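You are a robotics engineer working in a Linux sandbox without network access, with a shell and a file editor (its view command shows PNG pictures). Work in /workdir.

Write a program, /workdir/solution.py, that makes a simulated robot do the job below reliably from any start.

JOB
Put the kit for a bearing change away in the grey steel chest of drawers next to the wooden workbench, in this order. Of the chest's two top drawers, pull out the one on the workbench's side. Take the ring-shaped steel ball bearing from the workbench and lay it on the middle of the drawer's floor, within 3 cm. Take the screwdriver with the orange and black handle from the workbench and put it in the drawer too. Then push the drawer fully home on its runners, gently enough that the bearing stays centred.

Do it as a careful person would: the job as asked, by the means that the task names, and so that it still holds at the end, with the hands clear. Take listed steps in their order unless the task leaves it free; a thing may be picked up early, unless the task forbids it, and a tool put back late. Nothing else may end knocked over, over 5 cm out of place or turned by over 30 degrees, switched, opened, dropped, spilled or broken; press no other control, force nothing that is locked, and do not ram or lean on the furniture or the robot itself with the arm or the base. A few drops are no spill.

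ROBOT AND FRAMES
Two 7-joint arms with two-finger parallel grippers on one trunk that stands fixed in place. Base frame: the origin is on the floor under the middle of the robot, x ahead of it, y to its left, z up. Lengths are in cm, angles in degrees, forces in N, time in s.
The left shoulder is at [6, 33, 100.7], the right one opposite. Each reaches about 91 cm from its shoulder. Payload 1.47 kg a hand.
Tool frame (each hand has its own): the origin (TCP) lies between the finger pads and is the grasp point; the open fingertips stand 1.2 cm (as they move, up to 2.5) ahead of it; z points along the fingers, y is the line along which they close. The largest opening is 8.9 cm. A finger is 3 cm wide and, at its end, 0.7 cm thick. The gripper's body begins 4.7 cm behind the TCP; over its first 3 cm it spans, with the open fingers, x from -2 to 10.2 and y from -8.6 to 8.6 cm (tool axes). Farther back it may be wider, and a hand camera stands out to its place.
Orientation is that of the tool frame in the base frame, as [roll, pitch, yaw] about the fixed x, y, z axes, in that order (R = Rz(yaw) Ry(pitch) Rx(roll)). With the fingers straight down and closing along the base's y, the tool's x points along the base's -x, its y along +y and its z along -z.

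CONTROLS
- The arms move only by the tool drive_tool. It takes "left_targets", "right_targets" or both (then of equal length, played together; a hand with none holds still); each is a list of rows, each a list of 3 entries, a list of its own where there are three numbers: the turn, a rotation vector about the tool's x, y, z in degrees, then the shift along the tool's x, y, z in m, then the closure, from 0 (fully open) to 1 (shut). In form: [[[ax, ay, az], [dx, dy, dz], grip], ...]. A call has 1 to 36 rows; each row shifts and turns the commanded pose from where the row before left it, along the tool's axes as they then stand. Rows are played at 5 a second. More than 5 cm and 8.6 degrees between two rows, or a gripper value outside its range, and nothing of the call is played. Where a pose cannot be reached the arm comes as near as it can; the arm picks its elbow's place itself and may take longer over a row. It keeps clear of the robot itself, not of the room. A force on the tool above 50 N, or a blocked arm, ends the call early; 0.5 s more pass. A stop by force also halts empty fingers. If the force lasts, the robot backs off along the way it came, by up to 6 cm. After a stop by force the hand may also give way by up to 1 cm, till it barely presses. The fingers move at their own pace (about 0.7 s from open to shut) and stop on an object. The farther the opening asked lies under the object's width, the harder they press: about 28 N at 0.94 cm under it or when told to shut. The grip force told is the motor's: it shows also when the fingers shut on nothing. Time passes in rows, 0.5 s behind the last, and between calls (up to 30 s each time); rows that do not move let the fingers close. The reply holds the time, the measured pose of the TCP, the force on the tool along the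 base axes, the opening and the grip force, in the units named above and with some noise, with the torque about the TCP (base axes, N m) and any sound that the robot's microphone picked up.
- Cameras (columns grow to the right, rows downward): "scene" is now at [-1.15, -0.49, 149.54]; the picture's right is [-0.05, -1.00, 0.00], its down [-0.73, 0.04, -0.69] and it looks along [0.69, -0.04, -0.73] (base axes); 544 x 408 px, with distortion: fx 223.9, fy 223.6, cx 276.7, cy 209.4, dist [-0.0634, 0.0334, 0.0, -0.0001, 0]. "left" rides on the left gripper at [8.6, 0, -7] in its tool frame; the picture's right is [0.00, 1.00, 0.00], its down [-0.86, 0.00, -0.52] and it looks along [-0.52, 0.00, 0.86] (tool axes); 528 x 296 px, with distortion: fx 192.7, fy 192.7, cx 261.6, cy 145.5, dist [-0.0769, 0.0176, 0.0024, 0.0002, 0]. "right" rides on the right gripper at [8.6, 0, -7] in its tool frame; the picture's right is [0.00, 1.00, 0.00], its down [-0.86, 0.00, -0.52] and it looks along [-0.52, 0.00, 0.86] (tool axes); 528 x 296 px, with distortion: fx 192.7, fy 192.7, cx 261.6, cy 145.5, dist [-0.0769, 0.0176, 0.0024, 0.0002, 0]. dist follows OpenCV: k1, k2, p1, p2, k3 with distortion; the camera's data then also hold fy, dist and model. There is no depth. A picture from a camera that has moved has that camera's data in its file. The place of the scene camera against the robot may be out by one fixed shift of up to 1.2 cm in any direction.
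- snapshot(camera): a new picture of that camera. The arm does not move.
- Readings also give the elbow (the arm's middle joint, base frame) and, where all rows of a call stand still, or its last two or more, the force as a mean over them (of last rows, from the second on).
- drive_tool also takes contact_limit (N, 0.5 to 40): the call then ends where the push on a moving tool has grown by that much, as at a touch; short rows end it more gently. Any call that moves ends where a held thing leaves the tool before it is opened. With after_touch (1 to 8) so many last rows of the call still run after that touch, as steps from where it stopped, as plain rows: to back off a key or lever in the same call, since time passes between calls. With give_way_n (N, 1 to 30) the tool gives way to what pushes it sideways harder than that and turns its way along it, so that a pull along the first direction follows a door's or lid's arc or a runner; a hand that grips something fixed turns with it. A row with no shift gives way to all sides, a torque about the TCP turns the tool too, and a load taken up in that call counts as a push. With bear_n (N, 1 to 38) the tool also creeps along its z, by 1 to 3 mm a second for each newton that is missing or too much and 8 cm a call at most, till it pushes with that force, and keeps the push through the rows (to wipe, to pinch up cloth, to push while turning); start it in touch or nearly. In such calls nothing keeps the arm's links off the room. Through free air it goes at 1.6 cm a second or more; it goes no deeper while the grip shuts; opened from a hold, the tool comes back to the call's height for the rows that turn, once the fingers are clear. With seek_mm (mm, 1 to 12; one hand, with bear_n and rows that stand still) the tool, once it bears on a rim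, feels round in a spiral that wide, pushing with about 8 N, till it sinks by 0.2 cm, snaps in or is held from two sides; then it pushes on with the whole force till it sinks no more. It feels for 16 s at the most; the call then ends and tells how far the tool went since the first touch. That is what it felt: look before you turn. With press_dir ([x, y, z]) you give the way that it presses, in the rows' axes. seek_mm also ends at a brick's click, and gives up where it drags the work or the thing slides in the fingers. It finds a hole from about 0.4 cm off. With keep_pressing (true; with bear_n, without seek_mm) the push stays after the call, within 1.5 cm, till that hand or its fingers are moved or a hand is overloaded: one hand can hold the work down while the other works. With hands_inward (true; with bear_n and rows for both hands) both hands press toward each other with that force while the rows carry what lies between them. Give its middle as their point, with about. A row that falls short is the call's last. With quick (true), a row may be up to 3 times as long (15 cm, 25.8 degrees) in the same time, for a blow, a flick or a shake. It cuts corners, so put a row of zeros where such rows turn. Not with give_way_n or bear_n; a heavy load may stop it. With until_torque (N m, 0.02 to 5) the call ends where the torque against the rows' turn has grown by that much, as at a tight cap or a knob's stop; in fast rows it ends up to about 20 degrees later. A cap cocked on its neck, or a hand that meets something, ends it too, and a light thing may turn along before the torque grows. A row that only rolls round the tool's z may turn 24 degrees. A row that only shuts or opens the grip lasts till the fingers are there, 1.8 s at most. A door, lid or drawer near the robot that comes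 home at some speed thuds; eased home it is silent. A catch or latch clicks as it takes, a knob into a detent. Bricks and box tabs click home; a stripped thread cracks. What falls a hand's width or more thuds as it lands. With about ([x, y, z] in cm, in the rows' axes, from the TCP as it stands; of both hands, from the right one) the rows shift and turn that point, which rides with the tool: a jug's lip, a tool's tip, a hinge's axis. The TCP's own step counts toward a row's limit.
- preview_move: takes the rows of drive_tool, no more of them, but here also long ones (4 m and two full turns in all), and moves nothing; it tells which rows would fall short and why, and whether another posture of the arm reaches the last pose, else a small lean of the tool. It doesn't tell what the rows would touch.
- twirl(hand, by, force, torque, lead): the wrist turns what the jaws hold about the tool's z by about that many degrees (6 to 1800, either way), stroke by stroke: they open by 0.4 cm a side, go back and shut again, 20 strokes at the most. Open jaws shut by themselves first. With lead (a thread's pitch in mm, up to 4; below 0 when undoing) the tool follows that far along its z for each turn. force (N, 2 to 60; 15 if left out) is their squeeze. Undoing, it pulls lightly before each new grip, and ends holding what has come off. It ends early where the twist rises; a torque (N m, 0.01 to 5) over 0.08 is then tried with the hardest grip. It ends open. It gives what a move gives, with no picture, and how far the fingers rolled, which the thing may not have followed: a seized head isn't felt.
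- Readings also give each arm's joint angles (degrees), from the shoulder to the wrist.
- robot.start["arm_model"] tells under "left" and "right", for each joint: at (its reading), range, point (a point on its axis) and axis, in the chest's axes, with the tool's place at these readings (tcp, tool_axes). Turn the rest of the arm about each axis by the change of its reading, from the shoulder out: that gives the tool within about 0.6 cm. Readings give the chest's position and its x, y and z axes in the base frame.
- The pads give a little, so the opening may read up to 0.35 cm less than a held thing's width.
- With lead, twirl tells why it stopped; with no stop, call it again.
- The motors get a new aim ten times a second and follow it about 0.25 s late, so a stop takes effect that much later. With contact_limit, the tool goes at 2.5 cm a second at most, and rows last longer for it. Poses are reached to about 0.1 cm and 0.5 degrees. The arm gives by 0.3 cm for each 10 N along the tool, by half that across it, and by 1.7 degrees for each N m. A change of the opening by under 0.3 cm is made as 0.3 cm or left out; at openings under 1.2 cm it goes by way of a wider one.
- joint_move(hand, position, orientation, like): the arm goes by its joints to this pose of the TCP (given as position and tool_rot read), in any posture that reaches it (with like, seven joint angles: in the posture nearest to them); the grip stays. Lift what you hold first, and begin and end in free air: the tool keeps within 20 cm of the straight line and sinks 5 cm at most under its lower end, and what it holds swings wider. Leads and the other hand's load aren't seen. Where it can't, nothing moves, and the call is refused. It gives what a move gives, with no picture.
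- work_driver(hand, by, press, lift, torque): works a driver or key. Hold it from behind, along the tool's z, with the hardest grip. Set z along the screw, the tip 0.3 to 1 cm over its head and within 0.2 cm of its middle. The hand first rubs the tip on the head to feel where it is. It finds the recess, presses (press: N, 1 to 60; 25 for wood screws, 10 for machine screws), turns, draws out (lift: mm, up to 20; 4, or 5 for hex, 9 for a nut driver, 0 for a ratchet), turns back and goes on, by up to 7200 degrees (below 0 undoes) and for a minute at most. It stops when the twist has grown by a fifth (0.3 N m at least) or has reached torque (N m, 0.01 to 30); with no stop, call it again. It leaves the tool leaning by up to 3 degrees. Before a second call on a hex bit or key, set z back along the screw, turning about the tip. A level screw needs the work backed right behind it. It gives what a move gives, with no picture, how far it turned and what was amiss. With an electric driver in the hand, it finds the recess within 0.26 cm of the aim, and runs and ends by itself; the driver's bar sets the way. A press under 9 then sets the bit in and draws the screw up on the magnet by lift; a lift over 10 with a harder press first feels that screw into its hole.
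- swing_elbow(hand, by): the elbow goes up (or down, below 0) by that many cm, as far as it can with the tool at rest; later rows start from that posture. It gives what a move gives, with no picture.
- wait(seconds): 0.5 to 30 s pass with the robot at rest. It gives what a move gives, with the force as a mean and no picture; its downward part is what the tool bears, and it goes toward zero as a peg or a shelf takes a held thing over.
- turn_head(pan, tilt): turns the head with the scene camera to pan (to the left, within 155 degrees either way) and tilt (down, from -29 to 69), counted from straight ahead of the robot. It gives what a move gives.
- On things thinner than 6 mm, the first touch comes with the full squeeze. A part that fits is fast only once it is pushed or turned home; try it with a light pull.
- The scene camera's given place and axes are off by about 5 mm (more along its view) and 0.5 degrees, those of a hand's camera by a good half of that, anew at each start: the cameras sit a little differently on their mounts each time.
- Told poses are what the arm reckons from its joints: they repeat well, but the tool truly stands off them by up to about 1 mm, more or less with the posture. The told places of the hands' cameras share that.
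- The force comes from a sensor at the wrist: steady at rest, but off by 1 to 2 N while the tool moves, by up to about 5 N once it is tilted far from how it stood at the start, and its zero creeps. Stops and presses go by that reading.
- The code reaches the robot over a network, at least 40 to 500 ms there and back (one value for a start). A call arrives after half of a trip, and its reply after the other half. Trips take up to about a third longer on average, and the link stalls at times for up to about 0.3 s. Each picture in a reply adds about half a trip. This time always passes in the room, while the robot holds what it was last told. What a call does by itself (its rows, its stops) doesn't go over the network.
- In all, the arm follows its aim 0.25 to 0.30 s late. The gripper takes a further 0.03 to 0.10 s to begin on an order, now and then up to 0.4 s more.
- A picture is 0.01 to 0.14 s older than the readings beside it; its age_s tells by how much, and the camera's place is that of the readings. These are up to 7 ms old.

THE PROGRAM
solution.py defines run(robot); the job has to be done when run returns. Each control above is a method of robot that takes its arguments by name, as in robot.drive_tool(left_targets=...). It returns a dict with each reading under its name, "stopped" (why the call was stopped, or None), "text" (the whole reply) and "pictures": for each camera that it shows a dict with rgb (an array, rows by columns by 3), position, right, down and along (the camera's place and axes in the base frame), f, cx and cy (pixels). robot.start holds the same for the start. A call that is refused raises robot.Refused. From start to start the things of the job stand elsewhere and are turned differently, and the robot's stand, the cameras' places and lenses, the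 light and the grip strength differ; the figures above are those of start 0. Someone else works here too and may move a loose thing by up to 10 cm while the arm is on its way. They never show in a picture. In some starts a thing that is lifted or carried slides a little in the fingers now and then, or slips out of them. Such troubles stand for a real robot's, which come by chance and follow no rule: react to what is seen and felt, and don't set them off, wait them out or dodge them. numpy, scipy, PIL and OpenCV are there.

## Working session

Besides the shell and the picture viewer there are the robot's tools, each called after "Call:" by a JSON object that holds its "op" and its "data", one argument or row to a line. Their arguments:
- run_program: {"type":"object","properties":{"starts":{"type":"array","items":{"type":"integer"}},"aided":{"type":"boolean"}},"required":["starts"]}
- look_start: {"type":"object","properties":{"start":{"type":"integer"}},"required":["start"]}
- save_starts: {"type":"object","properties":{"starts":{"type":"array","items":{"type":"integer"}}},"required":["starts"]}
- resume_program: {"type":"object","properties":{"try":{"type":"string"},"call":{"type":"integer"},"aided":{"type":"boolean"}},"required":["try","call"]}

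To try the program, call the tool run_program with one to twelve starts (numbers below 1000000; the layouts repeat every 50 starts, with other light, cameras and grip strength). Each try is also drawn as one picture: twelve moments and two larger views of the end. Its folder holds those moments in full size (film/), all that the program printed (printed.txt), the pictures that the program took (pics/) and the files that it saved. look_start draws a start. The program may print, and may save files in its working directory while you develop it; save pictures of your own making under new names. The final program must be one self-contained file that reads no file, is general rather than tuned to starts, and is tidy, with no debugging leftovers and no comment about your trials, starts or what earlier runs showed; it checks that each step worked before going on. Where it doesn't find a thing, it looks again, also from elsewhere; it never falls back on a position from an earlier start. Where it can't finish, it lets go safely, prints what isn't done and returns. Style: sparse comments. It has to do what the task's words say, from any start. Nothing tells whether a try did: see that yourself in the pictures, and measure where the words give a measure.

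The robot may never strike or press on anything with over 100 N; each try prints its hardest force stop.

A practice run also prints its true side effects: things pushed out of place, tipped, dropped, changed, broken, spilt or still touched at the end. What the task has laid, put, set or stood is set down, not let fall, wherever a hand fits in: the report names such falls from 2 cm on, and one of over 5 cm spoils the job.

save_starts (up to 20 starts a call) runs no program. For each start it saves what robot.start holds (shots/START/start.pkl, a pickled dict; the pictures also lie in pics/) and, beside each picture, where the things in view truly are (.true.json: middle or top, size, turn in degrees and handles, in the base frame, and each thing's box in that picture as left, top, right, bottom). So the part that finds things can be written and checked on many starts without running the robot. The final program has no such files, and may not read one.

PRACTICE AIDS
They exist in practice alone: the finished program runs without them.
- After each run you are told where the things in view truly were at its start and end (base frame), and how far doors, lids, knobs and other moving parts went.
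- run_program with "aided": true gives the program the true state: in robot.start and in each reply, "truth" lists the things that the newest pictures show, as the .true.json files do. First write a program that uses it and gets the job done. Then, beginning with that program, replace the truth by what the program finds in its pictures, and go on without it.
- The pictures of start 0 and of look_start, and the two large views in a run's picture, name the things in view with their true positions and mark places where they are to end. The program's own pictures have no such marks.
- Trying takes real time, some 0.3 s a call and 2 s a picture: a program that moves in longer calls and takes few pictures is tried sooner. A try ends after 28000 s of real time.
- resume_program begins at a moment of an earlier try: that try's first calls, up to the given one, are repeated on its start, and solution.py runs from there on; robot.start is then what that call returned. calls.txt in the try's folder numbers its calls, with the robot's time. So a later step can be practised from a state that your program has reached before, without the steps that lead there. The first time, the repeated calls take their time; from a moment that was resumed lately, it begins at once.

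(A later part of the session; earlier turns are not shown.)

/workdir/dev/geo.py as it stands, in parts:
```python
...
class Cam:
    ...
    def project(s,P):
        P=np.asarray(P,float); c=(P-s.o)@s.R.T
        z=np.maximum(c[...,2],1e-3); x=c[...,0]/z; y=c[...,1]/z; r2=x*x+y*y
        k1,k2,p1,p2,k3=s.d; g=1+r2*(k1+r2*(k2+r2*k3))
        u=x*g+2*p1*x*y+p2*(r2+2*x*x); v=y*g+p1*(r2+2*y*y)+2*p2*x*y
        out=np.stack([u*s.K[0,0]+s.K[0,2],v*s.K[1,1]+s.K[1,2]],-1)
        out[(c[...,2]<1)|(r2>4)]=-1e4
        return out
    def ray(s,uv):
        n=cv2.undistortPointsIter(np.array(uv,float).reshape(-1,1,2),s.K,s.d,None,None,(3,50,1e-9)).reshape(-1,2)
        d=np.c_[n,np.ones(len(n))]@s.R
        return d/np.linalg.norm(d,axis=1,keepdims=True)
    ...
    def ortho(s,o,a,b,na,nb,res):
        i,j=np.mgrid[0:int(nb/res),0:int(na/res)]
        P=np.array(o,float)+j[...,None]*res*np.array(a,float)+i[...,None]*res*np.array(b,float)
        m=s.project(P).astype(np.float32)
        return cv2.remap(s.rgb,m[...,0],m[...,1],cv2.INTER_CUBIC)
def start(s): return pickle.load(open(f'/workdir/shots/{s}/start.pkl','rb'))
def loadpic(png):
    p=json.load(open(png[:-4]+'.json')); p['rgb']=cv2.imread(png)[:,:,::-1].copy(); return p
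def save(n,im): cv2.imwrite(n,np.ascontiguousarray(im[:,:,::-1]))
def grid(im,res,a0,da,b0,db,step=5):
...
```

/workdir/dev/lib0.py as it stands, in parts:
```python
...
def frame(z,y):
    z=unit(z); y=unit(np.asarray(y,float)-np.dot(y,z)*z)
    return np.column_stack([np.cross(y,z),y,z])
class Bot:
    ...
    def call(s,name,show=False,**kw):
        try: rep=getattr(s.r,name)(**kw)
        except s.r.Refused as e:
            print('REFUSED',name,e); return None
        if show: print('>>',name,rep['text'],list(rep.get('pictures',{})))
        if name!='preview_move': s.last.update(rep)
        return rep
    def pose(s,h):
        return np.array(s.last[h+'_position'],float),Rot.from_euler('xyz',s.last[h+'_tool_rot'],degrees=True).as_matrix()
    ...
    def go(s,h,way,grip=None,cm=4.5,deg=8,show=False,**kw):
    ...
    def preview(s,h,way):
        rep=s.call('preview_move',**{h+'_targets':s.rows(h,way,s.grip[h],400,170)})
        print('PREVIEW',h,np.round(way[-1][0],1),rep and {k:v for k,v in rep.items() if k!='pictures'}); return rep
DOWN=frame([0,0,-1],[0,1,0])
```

View /workdir/dev/t.png

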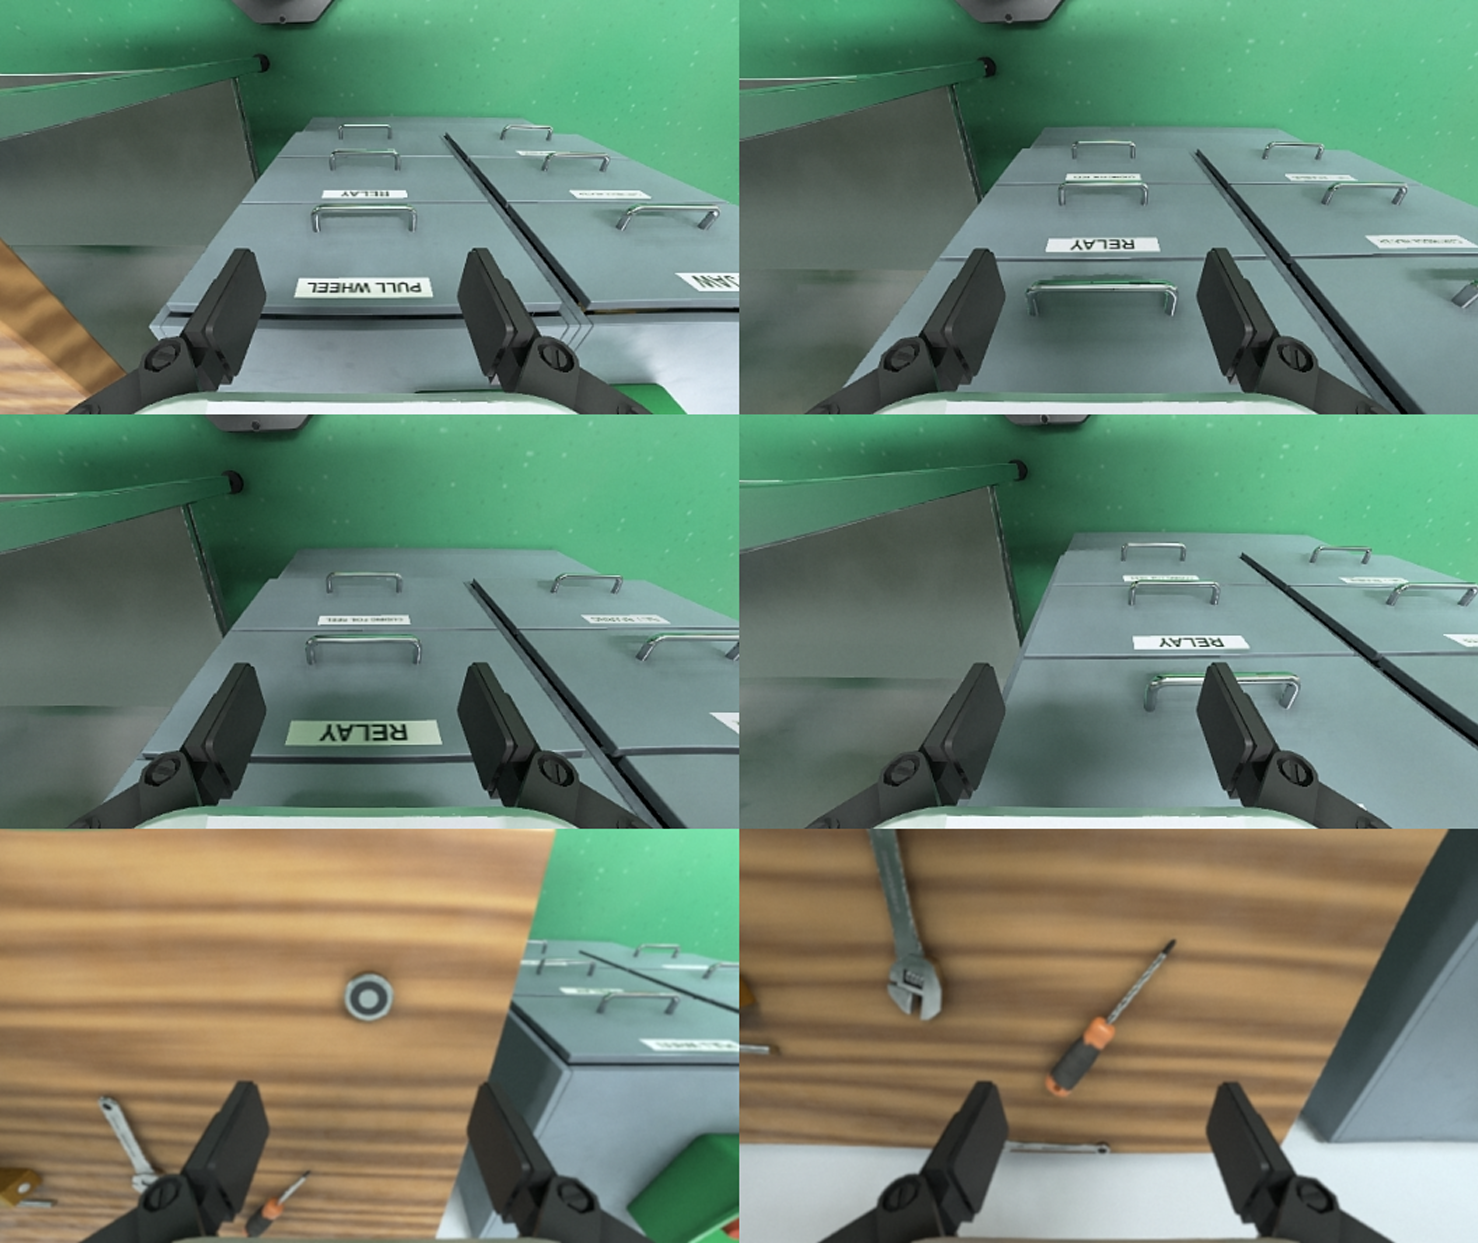

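```bash
cd /workdir/dev; python3 - <<'E'
from geo import *
d='/workdir/runs/006_start0/pics/'
cs=[Cam(loadpic(d+n+'.png')) for n in ['009_left','011_left','014_left','016_left']]
def tri(obs):
    A=np.zeros((3,3));b=np.zeros(3)
    for k,u,v in obs:
        u=(u+.5)/1.4-.5-528*(k%2); v=(v+.5)/1.4-.5-296*(k//2)
        r=cs[k].ray([[u,v]])[0]; M=np.eye(3)-np.outer(r,r); A+=M;b+=M@cs[k].o
    return np.round(np.linalg.solve(A,b),2)
print('relay TL',tri([(0,322,198),(1,1045,251),(2,286,746),(3,1131,649)]))
print('relay TR',tri([(0,408,198),(1,1160,251),(2,441,745),(3,1250,649)]))
print('relay BL',tri([(0,324,190),(1,1048,238),(2,291,720),(3,1136,635)]))
print('bar2 mid',tri([(0,364,152),(1,1103,185),(2,364,638),(3,1175,584)]))
print('post2 L',tri([(0,332,168),(1,1062,204),(2,311,663),(3,1132,604)]))
print('post2 R',tri([(0,397,168),(1,1144,204),(2,418,663),(3,1216,604)]))
print('bar1 mid',tri([(0,364,209),(1,1103,288),(3,1224,680)]))
print('post1 L',tri([(0,316,232),(1,1034,315),(3,1149,709)]))
print('post1 R',tri([(0,413,232),(1,1171,315),(3,1292,709)]))
ims=[grid(c.ortho([50.0,50,92],[0,-1,0],[0,0,-1],50,45,0.1),0.1,50,-1,92,-1,5) for c in [cs[0],cs[1],Cam(loadpic(d+'007_scene.png'))]]
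save('t.png',np.hstack(ims))
E
```

```text
relay TL [49.99 18.12 66.38]
relay TR [49.72 31.24 66.7 ]
relay BL [49.25 18.39 64.73]
bar2 mid [46.54 24.69 56.04]
post2 L [49.23 18.8  56.93]
post2 R [49.04 30.58 57.25]
bar1 mid [46.99 24.78 74.3 ]
post1 L [49.94 18.72 74.82]
post1 R [49.38 30.76 75.44]
```

View /workdir/dev/t.png

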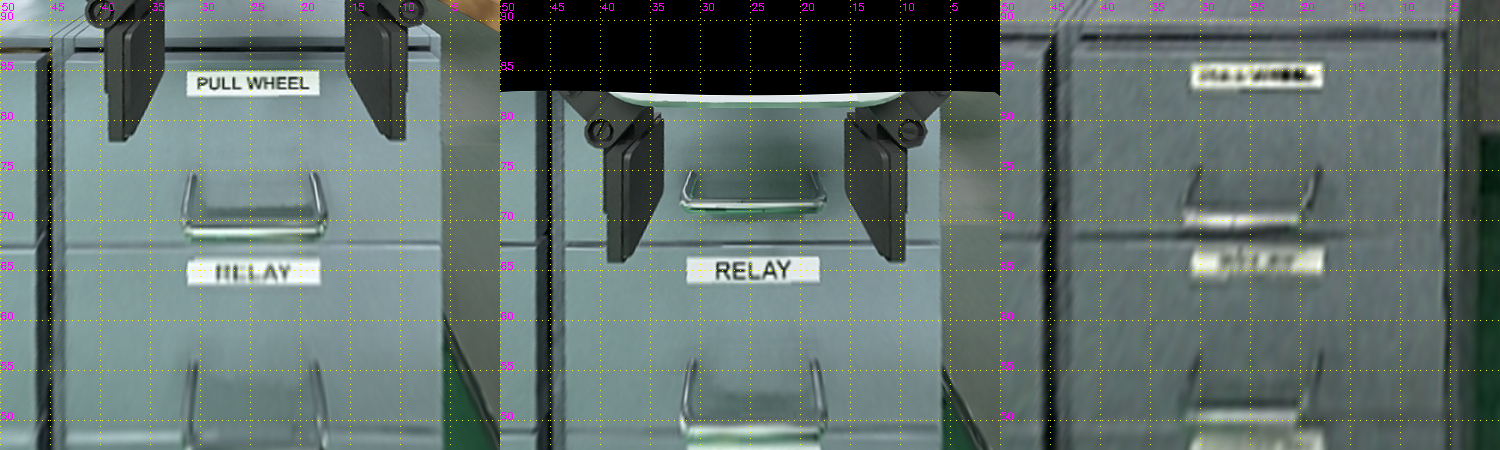

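```bash
cd /workdir; cat > dev/kin.py <<'E'
import numpy as np
from scipy.spatial.transform import Rotation as Rot
from scipy.optimize import least_squares
def rodr(a,t):
    K=np.array([[0,-a[2],a[1]],[a[2],0,-a[0]],[-a[1],a[0],0]]); return np.eye(3)+np.sin(t)*K+(1-np.cos(t))*K@K
class Arm:
    def __init__(s,start,h):
        m=start['arm_model'][h]; o=np.array(start['chest position'])
        s.q0=np.array(m['at']); s.lim=np.array(m['range']); s.P=np.array(m['point'])+o
        s.A=np.array(m['axis']); s.A/=np.linalg.norm(s.A,axis=1,keepdims=True)
        s.tcp=np.array(m['tcp'])+o; s.R=np.array(m['tool_axes']).T
    def fk(s,q):
        R=np.eye(3); t=np.zeros(3); P=[];A=[]
        for i in range(7):
            P.append(R@s.P[i]+t); A.append(R@s.A[i])
            r=rodr(s.A[i],np.radians(q[i]-s.q0[i])); t=t+R@(s.P[i]-r@s.P[i]); R=R@r
        return R@s.tcp+t,R@s.R,np.array(P),np.array(A)
    def ik(s,p,R,q0,w=None):
        def f(q):
            a,B,P,A=s.fk(q)
            return np.r_[a-p,20*Rot.from_matrix(R.T@B).as_rotvec(),0.0005*(q-q0)*np.array([.2,.2,2,.2,.2,.2,.1])]
        r=least_squares(f,np.clip(q0,s.lim[:,0]+5,s.lim[:,1]-5),bounds=(s.lim[:,0]+4,s.lim[:,1]-4))
        return r.x,np.linalg.norm(r.fun[:6])
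E
cd dev; python3 - <<'E'
from geo import *; from kin import *; from lib0 import frame,unit
np.set_printoptions(precision=1,suppress=True,linewidth=160)
st=start(0); a=Arm(st,'right')
p,R,P,A=a.fk([94.2, -40.3, -51.5, 121.9, -30.4, 86.8, -127.4]); print(p,R,P[3])
p,R,P,A=a.fk(np.zeros(7)); print(p,R,P,A,sep='\n')
def grip(th,ph,sg):
    th,ph=np.radians([th,ph]); z=np.cos(ph)*np.array([np.sin(th),0,-np.cos(th)])+np.sin(ph)*np.array([0,1,0])
    return frame(z,sg*np.array([np.cos(th),0,np.sin(th)]))
for sg in (1,-1):
  for ph in (15,30):
    for x in (46.4,33,20):
        R=grip(40,ph,sg); best=None
        for q7 in(-120,0,120):
            q,e=a.ik(np.array([x,24,75]),R,np.array([70,10,0,90,0,60,q7.__float__()]))
            if best is None or e<best[1]-.01: best=(q,e)
        q,e=best; _,_,P,A=a.fk(q); print(sg,ph,x,'xtool',R[:,0],'q',q,round(e,2),'el',P[3],'wr',P[4],P[6])
E
```

```text
[ 40.  -18.1 105. ] [[-1.  0. -0.]
 [ 0.  1. -0.]
 [ 0. -0. -1.]] [ 11.3 -49.1 125.2]
[ -4.1 -33.  188.9]
[[-1. -0. -0.]
 [ 0. -1. -0.]
 [-0. -0.  1.]]
[[  6.  -33.  100.7]
 [  6.  -33.  100.7]
 [  6.  -33.  130. ]
 [ 11.2 -33.  130. ]
 [  3.5 -33.  164.2]
 [  3.5 -33.  164.2]
 [ -4.1 -33.  173.9]]
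[[ 0.  0.  1.]
 [-0.  1.  0.]
 [-0. -0.  1.]
 [-0.  1.  0.]
 [ 0. -0.  1.]
 [-0.  1.  0.]
 [-0. -0.  1.]]
1 15 46.4 xtool [-0.2  1.   0.2] q [ 56.9  48.8  -0.5  91.1 -82.1  22.   35.4] 0.0 el [ 20.  -11.7 116.1] wr [35.5 11.6 94.9] [37.1 20.1 86.1]
1 15 33 xtool [-0.2  1.   0.2] q [ 69.9  40.2  -0.3 104.9 -84.5  29.5  49.4] 0.0 el [ 13.9 -11.5 119.7] wr [22.9 12.8 96. ] [23.7 20.1 86.1]
1 15 20 xtool [-0.2  1.   0.2] q [ 85.   36.5  -0.2 110.8 -77.2  37.5  55.7] 0.0 el [  7.9 -11.4 121.1] wr [10.2 13.5 96.4] [10.7 20.1 86.1]
1 30 46.4 xtool [-0.3  0.9  0.4] q [ 64.3  54.   -0.5 100.6  38.9 -26.  -79.8] 0.0 el [ 17.7  -8.9 113.7] wr [27.4 10.5 86.1] [38.1 16.5 84.9]
1 30 33 xtool [-0.3  0.9  0.4] q [ 79.9  49.3  -0.4 111.6  53.2 -34.6 -79.5] 0.0 el [ 10.5  -7.8 115.8] wr [14.  10.5 86. ] [24.7 16.5 84.9]
1 30 20 xtool [-0.3  0.9  0.4] q [ 97.   49.1  -0.2 111.3  73.4 -39.6 -84.5] 0.0 el [  2.9  -7.6 115.9] wr [ 0.7 11.  86.2] [11.7 16.5 84.9]
-1 15 46.4 xtool [ 0.2 -1.  -0.2] q [  56.9   48.8   -0.4   91.1  -82.2   22.  -144.6] 0.0 el [ 20.  -11.7 116.1] wr [35.5 11.6 94.9] [37.1 20.1 86.1]
-1 15 33 xtool [ 0.2 -1.  -0.2] q [  69.9   40.2   -0.3  104.9  -84.5   29.5 -130.6] 0.0 el [ 13.9 -11.5 119.7] wr [22.9 12.8 96. ] [23.7 20.1 86.1]
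-1 15 20 xtool [ 0.2 -1.  -0.2] q [  84.9   36.6   -0.1  110.8  -77.2   37.5 -124.3] 0.0 el [  7.9 -11.4 121.1] wr [10.2 13.5 96.4] [10.7 20.1 86.1]
-1 30 46.4 xtool [ 0.3 -0.9 -0.4] q [  52.2   49.3    0.5   89.1 -127.7   10.3 -104.2] 0.0 el [ 21.6 -12.7 115.8] wr [38.9 10.  95.4] [38.1 16.5 84.9]
-1 30 33 xtool [ 0.3 -0.9 -0.4] q [  66.    39.1    0.2  107.4 -123.4   21.7  -97.3] 0.0 el [ 15.1 -12.4 120.1] wr [25.3 10.8 95.8] [24.7 16.5 84.9]
-1 30 20 xtool [ 0.3 -0.9 -0.4] q [  81.7   34.2    0.1  116.5 -110.3   30.8  -97. ] 0.0 el [  9.  -12.4 122. ] wr [12.3 10.9 95.9] [11.7 16.5 84.9]
```

```bash
cd /workdir; sed -i "s/{k:v for k,v in rep.items() if k!='pictures'}/rep['text']/" dev/lib0.py; cat dev/lib0.py dev/kin.py > solution.py; cat >> solution.py <<'E'
def grip(th,ph,sg):
    th,ph=np.radians([th,ph]); z=np.cos(ph)*np.array([np.sin(th),0,-np.cos(th)])+np.sin(ph)*np.array([0,1,0])
    return frame(z,sg*np.array([np.cos(th),0,np.sin(th)]))
def run(robot):
    b=Bot(robot)
    b.call('turn_head',pan=20,tilt=62)
    b.go('left',[([30,60,120],DOWN)])
    R=grip(40,20,-1); H=np.array([46.4,23.5,75.0]); z=R[:,2]
    b.go('right',[([36,5,108],DOWN),([36,15,95],R)],grip=0.68)
    b.call('snapshot',camera='right')
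    b.go('right',[(H-z*7,R)])
    b.call('snapshot',camera='right')
    b.go('right',[(H-z*0.8,R)],contact_limit=6,cm=1)
    b.call('snapshot',camera='right')
    b.go('right',[(H-z*0.8,R)],grip=1.0,show=True)
    b.call('wait',seconds=0.5,show=True)
    b.call('snapshot',camera='right')
    P=H-z*0.8
    for d in (1,3,6,12,18):
        b.go('right',[(P-[d,0,0],R)],cm=0.5 if d<5 else 1)
    for d in (21,23,25,27,29,31):
        b.preview('right',[(P-[d,0,0],R)])
    for d in (22,26):
        b.go('right',[(P-[d,0,0],R)],cm=1,contact_limit=20)
    b.call('snapshot',camera='scene')
    b.go('right',[b.pose('right')],grip=0.68)
    p,_=b.pose('right')
    b.go('right',[(p-z*4,R),(p-z*4+[0,-10,20],R)])
    b.go('right',[([40,-15,115],DOWN)],grip=0)
    b.call('snapshot',camera='scene')
    b.go('left',[([38,25,115],DOWN)])
    b.call('snapshot',camera='left')
    b.go('left',[([38,25,98],DOWN)])
    b.call('snapshot',camera='left')
    b.go('left',[([38,25,83],DOWN)])
    b.call('snapshot',camera='left')
    b.go('left',[([38,25,75],DOWN)],grip=1)
    b.go('left',[([38,25,65],DOWN)],contact_limit=4,cm=0.4)
    b.call('snapshot',camera='left')
    b.go('left',[([38,25,100],DOWN)],grip=0)
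E
```

```text
(no output)
```

Call:
{"op": "run_program", "data": {
  "starts": [0],
  "aided": true
}}

```text
start 0: the program ran to its end; ended at 49 s after 39 calls; force stops 0; side effects: none; picture: runs/007_start0/film.png
truly, at the start (base frame, cm): spares chest pull wheel drawer middle [64.9, 25.0, 75.2], slid to 0.0 (shut 0.0, open 33.7); ball bearing middle [40.6, -18.0, 90.6], turned 99.0 degrees; cross screwdriver middle [74.6, -31.9, 91.5], turned 144.0 degrees
truly, at the end (base frame, cm): spares chest pull wheel drawer middle [38.9, 25.0, 75.2], slid to 25.96 (shut 0.0, open 33.7); ball bearing middle [40.6, -18.0, 90.6], turned 99.0 degrees; spares chest pull wheel drawer tray top [47.0, 25.0, 69.4], turned -90.0 degrees; cross screwdriver middle [74.6, -31.9, 91.5], turned 144.0 degrees; pull wheel middle [69.0, 36.0, 91.4], turned -90.0 degrees; pull wheel middle [69.0, 45.0, 91.4], turned -90.0 degrees; sample tote middle [73.0, 45.0, 92.0], turned -90.0 degrees; pull wheel middle [77.0, 40.0, 91.4], turned -90.0 degrees; pull wheel middle [69.0, 54.0, 91.4], turned -90.0 degrees
truly, parts that move: spares chest pull wheel drawer slides from 0 (shut) to 337 (open) mm: 0 at the start, 0 to 259.6 on the way, 259.6 at the end; spares chest relay drawer slides from 0 (shut) to 337 (open) mm: 0 at the start, 0 to 0 on the way, 0 at the end; spares chest coding foil reel drawer slides from 0 (shut) to 337 (open) mm: 0 at the start, 0 to 0 on the way, 0 at the end
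8.9 23.2 75.6] every row is in reach
PREVIEW right [16.9 23.2 75.6] right hand would fall short: row 1 (row 1: the arm would meet the robot's body; short by 0.8 cm and 0.0 degrees; no clear posture reaches the last pose from here)
PREVIEW right [14.9 23.2 75.6] right hand would fall short: row 1 (row 1: the arm would meet the robot's body; short by 2.7 cm and 0.0 degrees; no clear posture reaches the last pose from here)
right t 27.3 at [24.04 23.2  75.61] err [ 0.12 -0.03  0.03] 0.2 F [3.3, -3.3, -0.8] w 0.99 q [77.0, 34.4, 1.6, 114.0, -91.9, 32.2, -116.7] el [10.5, -12.6, 121.91] stop None
right t 29.6 at [19.99 23.24 75.61] err [0.07 0.01 0.03] 0.5 F [2.7, -7.3, 2.2] w 0.99 q [80.2, 33.9, 4.1, 115.0, -88.7, 36.6, -116.1] el [9.1, -12.59, 122.1] stop None
right t 31.7 at [19.98 23.25 75.62] err [-0.01  0.01  0.01] 0.4 F [0.0, 1.2, -1.6] w 2.86 q [80.1, 33.8, 4.1, 115.1, -88.7, 36.5, -116.6] el [9.19, -12.61, 122.1] stop None
right t 33.6 at [17.22 11.71 98.13] err [-0.34 -0.17 -0.37] 1.7 F [0.1, 1.1, -1.5] w 2.86 q [78.3, -15.0, 9.4, 140.9, -56.1, 42.1, -148.6] el [4.6, -35.31, 130.3] stop None
right t 36.8 at [ 39.87 -15.02 115.2 ] err [-0.13 -0.02  0.2 ] 0.4 F [0.1, 0.7, -0.3] w 8.87 q [59.9, -18.3, -25.0, 103.0, -7.9, 93.5, -144.3] el [5.62, -38.21, 129.99] stop None
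left t 39.5 at [ 38.    25.02 115.  ] err [0.   0.02 0.  ] 0.1 F [0.0, 0.4, 0.1] w 8.87 q [92.7, -47.8, -42.8, 108.9, -31.8, 107.4, -129.6] el [10.52, 51.89, 123.19] stop None
left t 41.1 at [37.94 25.05 97.97] err [-0.06  0.05 -0.03] 0.1 F [-0.2, 0.1, -0.4] w 8.87 q [87.9, -58.2, -53.9, 137.6, -43.3, 87.1, -125.2] el [9.39, 56.39, 118.82] stop None
left t 42.9 at [38.05 24.94 83.08] err [ 0.05 -0.06  0.08] 0.1 F [0.1, 0.2, -0.2] w 8.87 q [91.5, -55.6, -77.5, 150.4, -61.6, 66.2, -120.4] el [11.7, 56.38, 118.21] stop None
left t 44.1 at [37.96 24.97 75.  ] err [-0.04 -0.03  0.  ] 0.3 F [-0.2, 0.1, -0.3] w 0.0 q [101.6, -53.7, -97.1, 150.9, -76.2, 55.8, -114.1] el [15.91, 55.5, 117.49] stop None
left t 46.8 at [38.04 25.03 71.86] err [0.04 0.03 6.86] 0.4 F [-0.2, 0.3, 0.7] w 0.0 q [106.7, -55.0, -105.2, 149.5, -82.7, 53.0, -111.0] el [18.0, 55.31, 116.39] stop stopped in row 10 (left hand): the force on the tool changed by as much as was asked; the commanded pose now lies on the row's line, as far along as the tool got
left t 49.0 at [ 38.06  25.23 100.  ] err [0.06 0.23 0.  ] 0.2 F [-0.2, 0.3, -0.1] w 8.87 q [87.2, -57.0, -51.6, 134.9, -41.0, 88.9, -126.5] el [9.0, 55.99, 119.4] stop None
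```

```bash
cd /workdir; grep -E "^(PREV|right t|REF)" runs/007_start0/printed.txt | cut -c1-200 | head -12; cd dev; python3 - <<'E'
from geo import *
import glob
fs=sorted(glob.glob('/workdir/runs/007_start0/pics/*.png'))[3:]; print([f[-14:] for f in fs])
ims=[loadpic(f)['rgb'] for f in fs]
h=[i for i in ims if i.shape[0]==296]; s=[i for i in ims if i.shape[0]==408]
m=np.vstack([np.hstack(h[0:3]),np.hstack(h[3:6]),np.pad(np.hstack([s[0],s[1]]),((0,0),(0,1584-1088),(0,0)))])
m[592:592+296,1088:]=h[6][:,16:-16]
save('t.png',m)
E
```

```text
right t 8.3 at [36.02 15.01 94.95] err [ 0.02  0.01 -0.05] 0.2 F [-0.4, 1.0, -1.3] w 2.89 q [58.2, 3.7, 2.1, 127.8, -68.8, 22.6, -157.6] el [9.59, -26.79, 129.59] stop None
right t 9.9 at [42.23 21.14 80.15] err [0.06 0.03 0.11] 0.2 F [0.0, 1.3, -1.8] w 2.89 q [60.9, 35.1, -4.8, 105.7, -92.0, 16.7, -133.2] el [16.71, -14.8, 121.72] stop None
right t 13.2 at [45.74 23.19 75.39] err [-0.18 -0.04 -0.19] 0.3 F [-0.5, 0.9, -1.4] w 2.89 q [58.5, 46.6, -5.0, 94.2, -93.7, 14.5, -132.8] el [19.38, -11.98, 117.0] stop None
right t 14.8 at [45.92 23.22 75.61] err [ 0.   -0.01  0.03] 0.4 F [-0.2, 2.6, -1.5] w 0.95 q [58.3, 46.6, -4.8, 94.1, -92.7, 14.6, -134.1] el [19.5, -12.12, 116.98] stop None
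right t 17.4 at [45.84 23.23 75.59] err [0.92 0.   0.01] 0.3 F [10.0, 8.7, -1.6] w 0.99 q [58.7, 46.5, -5.1, 94.2, -93.7, 14.9, -132.6] el [19.3, -12.01, 117.1] stop None
right t 19.2 at [42.27 23.22 75.6 ] err [-0.65 -0.01  0.02] 0.3 F [2.3, 3.6, -1.5] w 0.99 q [61.8, 43.6, -4.5, 98.7, -95.4, 17.6, -128.5] el [17.71, -12.02, 118.3] stop None
right t 20.7 at [39.89 23.21 75.58] err [-0.03 -0.02  0.  ] 0.2 F [3.1, 2.9, -1.4] w 0.99 q [63.6, 41.9, -3.9, 101.5, -96.2, 19.3, -126.0] el [16.7, -12.09, 118.98] stop None
right t 22.6 at [33.89 23.21 75.59] err [-0.03 -0.02  0.01] 0.3 F [2.1, 0.5, -1.8] w 0.99 q [69.5, 38.3, -3.3, 107.5, -95.6, 23.2, -121.5] el [14.11, -12.28, 120.49] stop None
right t 24.4 at [27.79 23.21 75.59] err [-0.13 -0.02  0.01] 0.4 F [2.1, -1.7, -1.2] w 0.99 q [74.1, 35.5, -0.4, 112.0, -93.6, 28.6, -118.5] el [11.91, -12.5, 121.5] stop None
PREVIEW right [24.9 23.2 75.6] every row is in reach
PREVIEW right [22.9 23.2 75.6] every row is in reach
PREVIEW right [20.9 23.2 75.6] every row is in reach
['/005_right.png', '/007_right.png', '/009_right.png', '/013_right.png', '/030_scene.png', '/035_scene.png', 's/037_left.png', 's/039_left.png', 's/042_left.png', 's/045_left.png']
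```

View /workdir/dev/t.png

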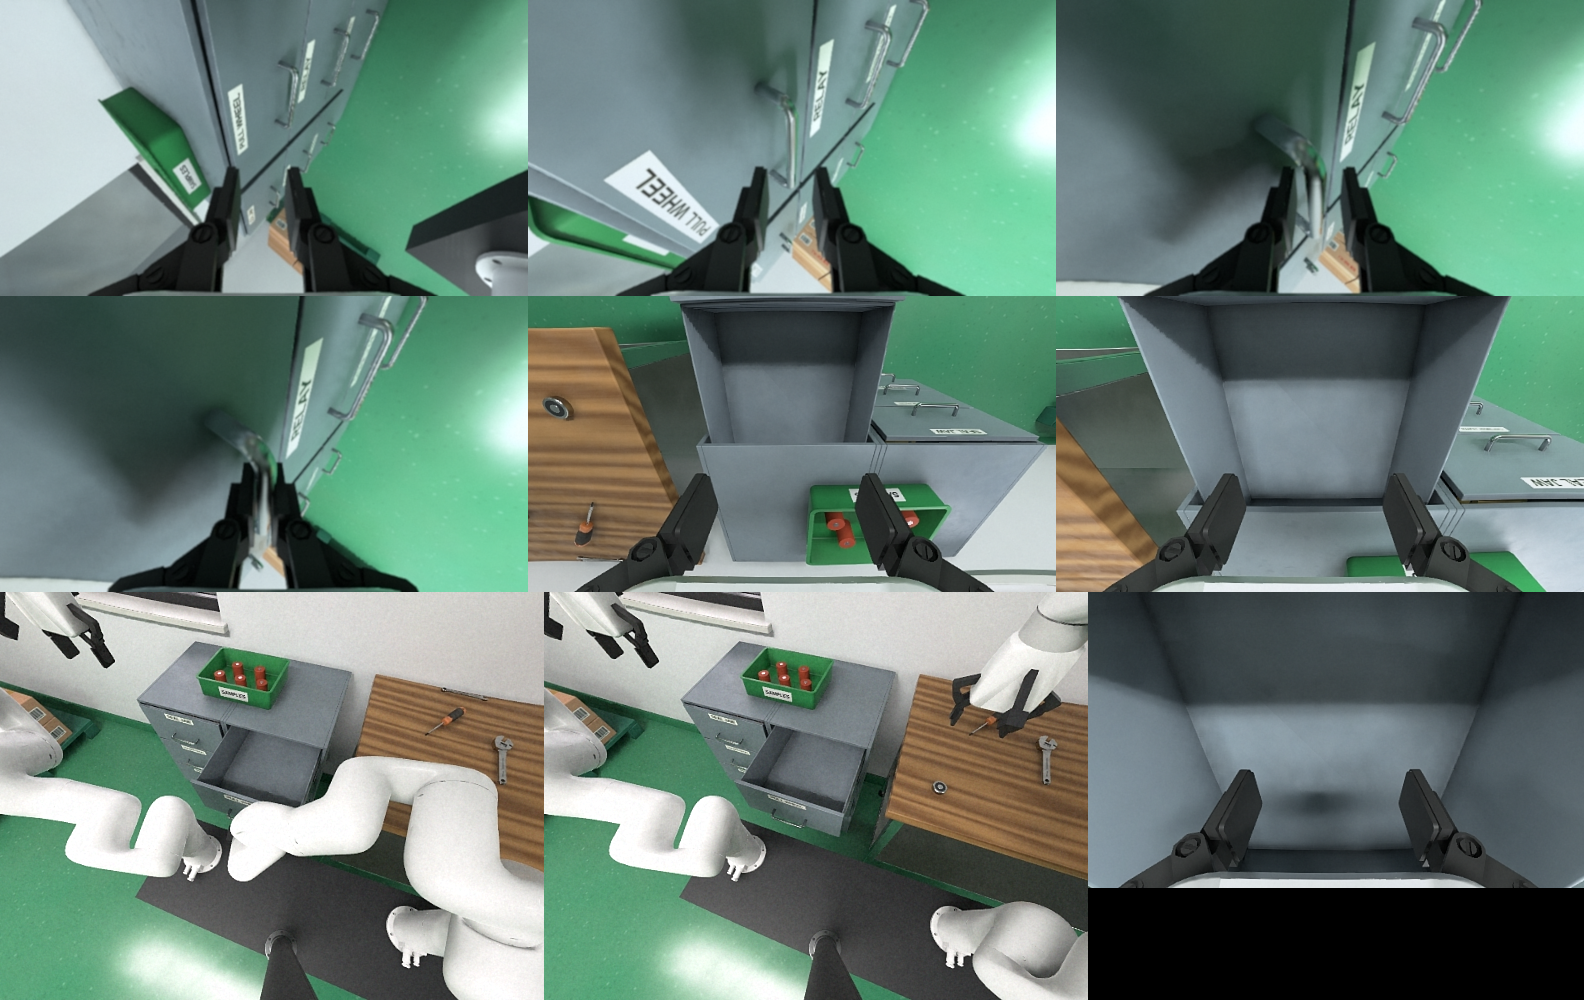

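```bash
cd /workdir/dev; python3 - <<'E'
from geo import *
d='/workdir/runs/007_start0/pics/'
c1,c2,c3,c4=[Cam(loadpic(d+n+'.png')) for n in ['037_left','039_left','042_left','035_scene']]
def o(c,z): return grid(c.ortho([75,50,z],[0,-1,0],[-1,0,0],50,62,0.1)  ,0.1,50,-1,75,-1,5)
def br(i,g): return np.clip(i.astype(float)*g,0,255).astype(np.uint8)
save('t.png',np.hstack([o(c1,86.5),br(o(c2,69.4),1.3),br(o(c3,69.4),1.6)]))
E
```

```text
(no output)
```

View /workdir/dev/t.png

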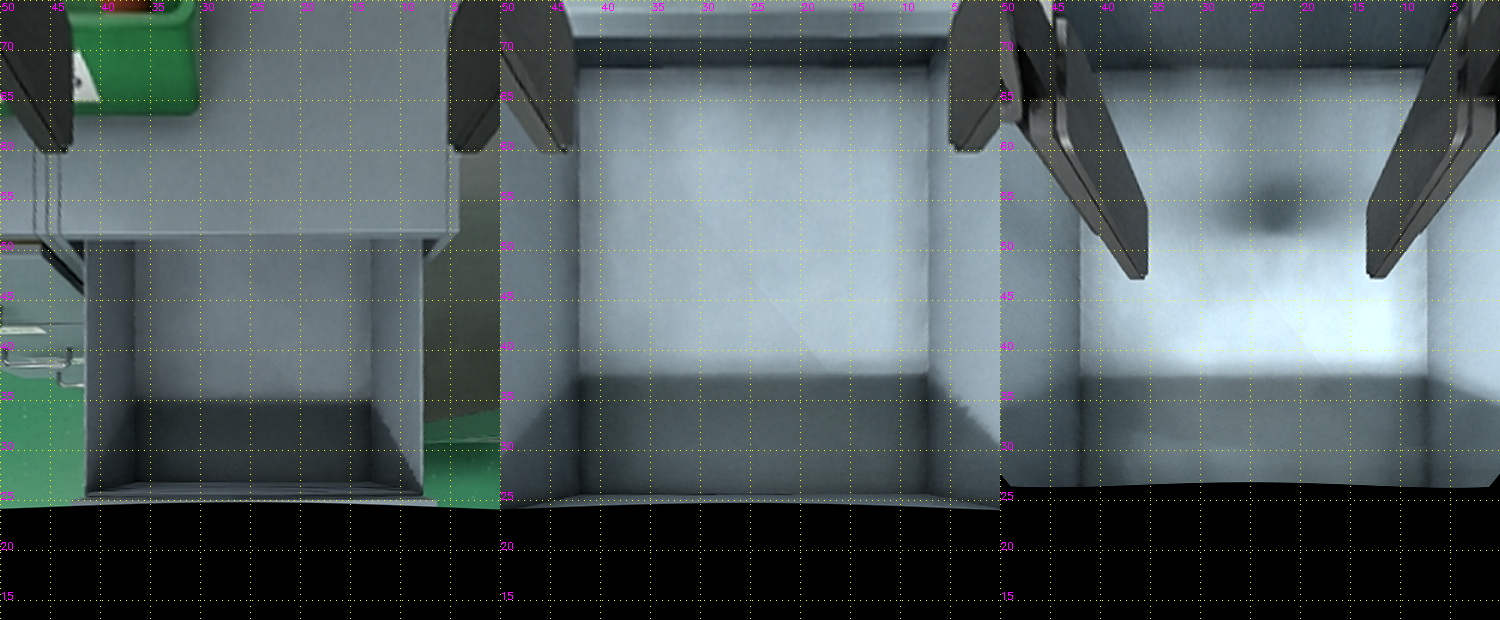

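```bash
cd /workdir/dev; cat > armfit.py <<'E'
from geo import *; from kin import *
import sys
# link index, point in zero-posture coordinates relative to the shoulder, radius
S=[(0,(0,0,-20),6.3),(1,(0,0,-10),5.5),(1,(0,0,0),6.3),(2,(0,7,0),6),(2,(0,6,9),5.5),(2,(0,1,17),5.5),
(3,(0,0,22),5.2),(3,(5.2,0,29.3),5.5),(4,(5.2,-6,29.3),5.2),(4,(1,-4,37),5),(4,(-2.5,0,44),4.5),
(5,(-2.5,0,50),4.5),(5,(-2.5,4,56),4.5),(5,(-2.5,6,63.5),4.5),(6,(-2.5,0,63.5),4.5),(6,(-10.1,0,61),4.5),(6,(-10.1,0,67),4.5),(6,(-10.1,0,72),4.5)]
def links(a,q):
    R=np.eye(3); t=np.zeros(3); out=[(R,t)]
    for i in range(7):
        r=rodr(a.A[i],np.radians(q[i]-a.q0[i])); t=t+R@(a.P[i]-r@a.P[i]); R=R@r; out.append((R,t))
    return out
def spheres(a,q,h):
    L0=links(a,np.zeros(7)); L=links(a,q); _,_,P,A=a.fk(np.zeros(7))
    B=np.column_stack([np.cross(A[1],[0,0,1]),A[1],[0,0,1]])
    if h=='left' and (P[3]-P[0])@B[:,0]<0: B[:,0]*=-1; print('mirror')
    out=[]
    for k,p,r in S:
        w=P[0]+B@np.array(p); ref=L0[k][0].T@(w-L0[k][1]); out.append((L[k][0]@ref+L[k][1],r,k))
    return out
def draw(c,st,qs):
    im=cv2.resize(c.rgb,None,fx=1.4,fy=1.4)
    for h,q in qs.items():
        for p,r,k in spheres(Arm(st,h),q,h):
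            d=(p-c.o)@c.R[2]
            uv=c.project(p[None])[0]
            if uv[0]>-1e3: cv2.circle(im,tuple((uv*1.4).astype(int).tolist()),int(1.4*c.K[0,0]*r/d),[(0,0,0),(255,0,0),(0,160,0),(0,0,255),(255,0,255),(0,200,200),(255,128,0)][k],1)
    return im
if __name__=='__main__':
    st=start(0); d='/workdir/runs/007_start0/pics/'
    a=Arm(st,'left'); print(np.round(a.fk(np.zeros(7))[2],1),np.round(a.fk(np.zeros(7))[3],1))
    ims=[draw(Cam(loadpic(d+'030_scene.png')),st,{'right':[80.2, 33.9, 4.1, 115.0, -88.7, 36.6, -116.1],'left':[74.8, -66.9, -36.5, 87.8, -56.5, 138.9, -170.1]})]
    for s in (25,12,27):
        st=start(s); ims.append(draw(Cam(st['pictures']['scene']),st,{h:st[h+'_joint angles'] for h in('left','right')}))
    save('t.png',np.vstack([np.hstack(ims[:2]),np.hstack(ims[2:])]))
E
python3 armfit.py
```

```text
[[  6.   33.  100.7]
 [  6.   33.  100.7]
 [  6.   33.  130. ]
 [ 11.2  33.  130. ]
 [  3.5  33.  164.3]
 [  3.5  33.  164.3]
 [ -4.1  33.  174. ]] [[ 0.  0. -1.]
 [-0.  1.  0.]
 [-0.  0. -1.]
 [-0.  1. -0.]
 [-0.  0. -1.]
 [ 0.  1.  0.]
 [ 0.  0. -1.]]
```

View /workdir/dev/t.png

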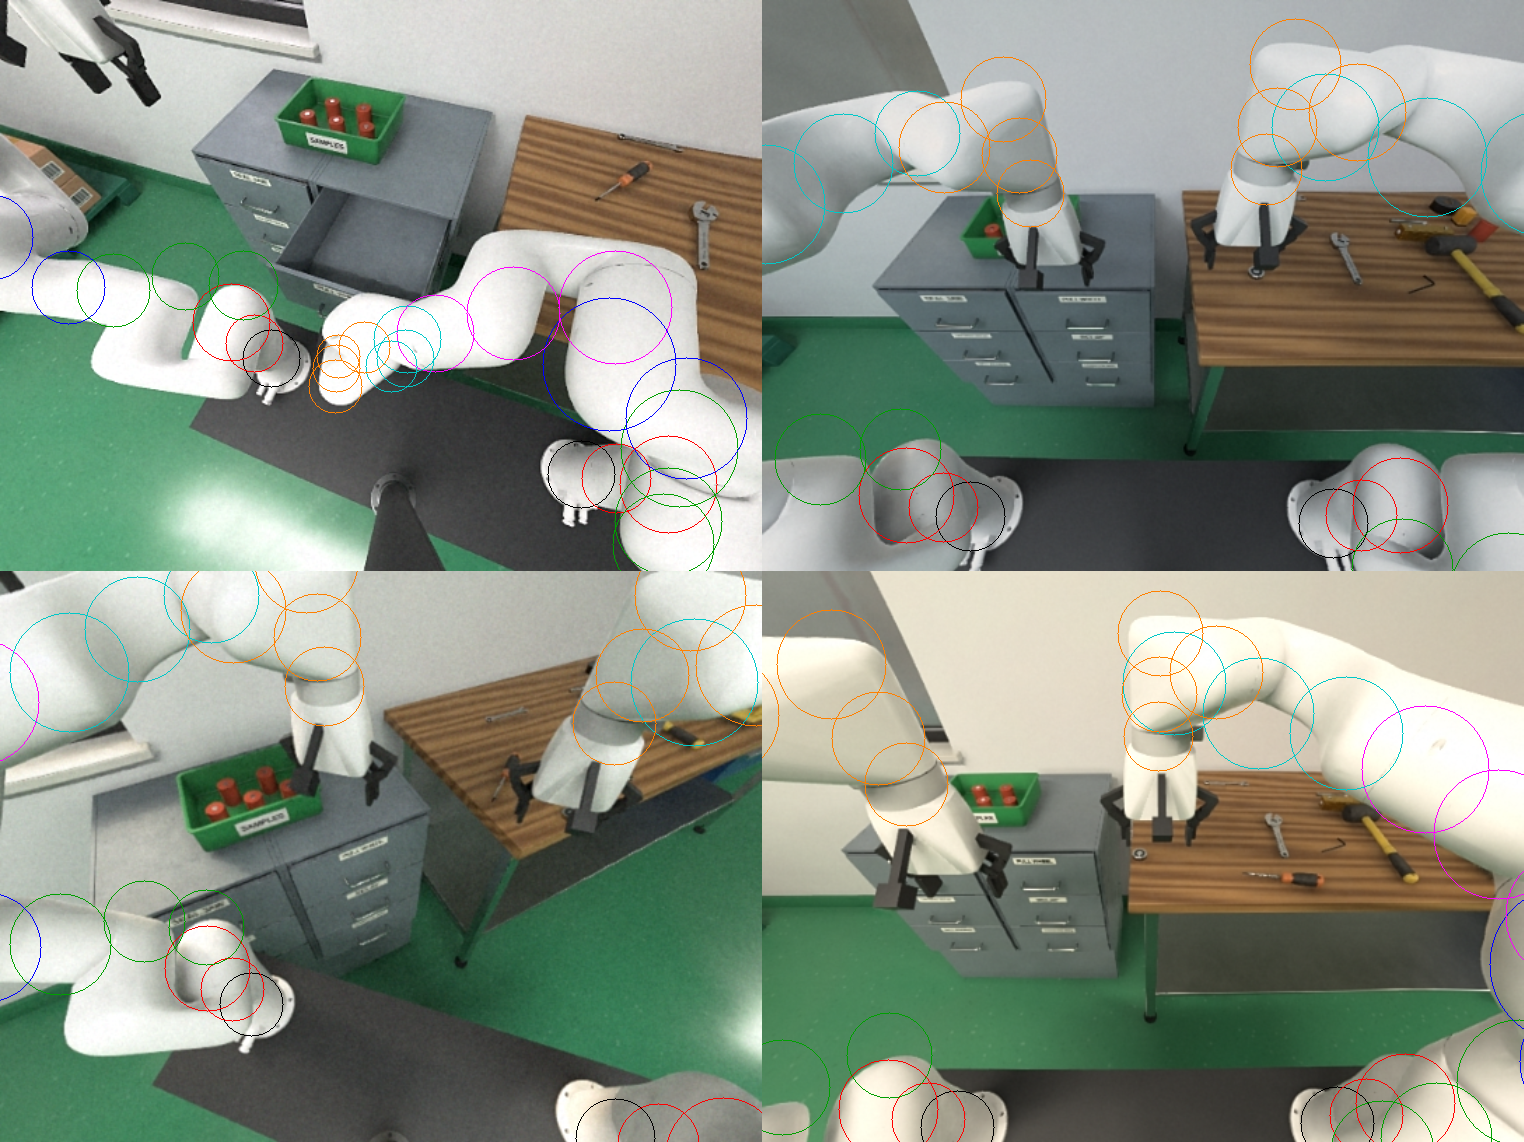

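```bash
cd /workdir/dev; python3 - <<'E'
s=open('armfit.py').read()
i=s.index('S=['); j=s.index('def links')
s=s[:i]+'''S=[(0,(0,0,-20),6.3),(1,(0,0,-10),5.0),(1,(0,0,0),5.5),(2,(0,9,0),5.5),(2,(0,9,8),5.2),(2,(0,8,14),5.2),(2,(0,1,17),5.2),
(3,(0,0,23),5.0),(3,(5.2,0,29.3),5.2),(4,(5.2,-7.5,29.3),5.0),(4,(1.5,-7.5,36),4.8),(4,(-1.5,-6.5,42),4.8),(4,(-2.5,0,44),4.5),
(5,(-2.5,0,51),4.3),(5,(-2.5,-4,57),4.0),(5,(-2.5,-5,63.5),4.3),(6,(-2.5,1,63.5),4.5),(6,(-10.1,0,62),4.5),(6,(-10.1,0,67),4.5),(6,(-10.1,0,72),4.3)]
'''+s[j:]
s=s.replace("if h=='left' and (P[3]-P[0])@B[:,0]<0: B[:,0]*=-1; print('mirror')","if h=='left': B[:,1]*=-1")
s=s.replace("; print(np.round(a.fk(np.zeros(7))[2],1),np.round(a.fk(np.zeros(7))[3],1))","").replace("for s in (25,12,27)","for s in (26,12,2)").replace('1.4','1.2')
open('armfit.py','w').write(s)
E
python3 armfit.py
```

```text
(no output)
```

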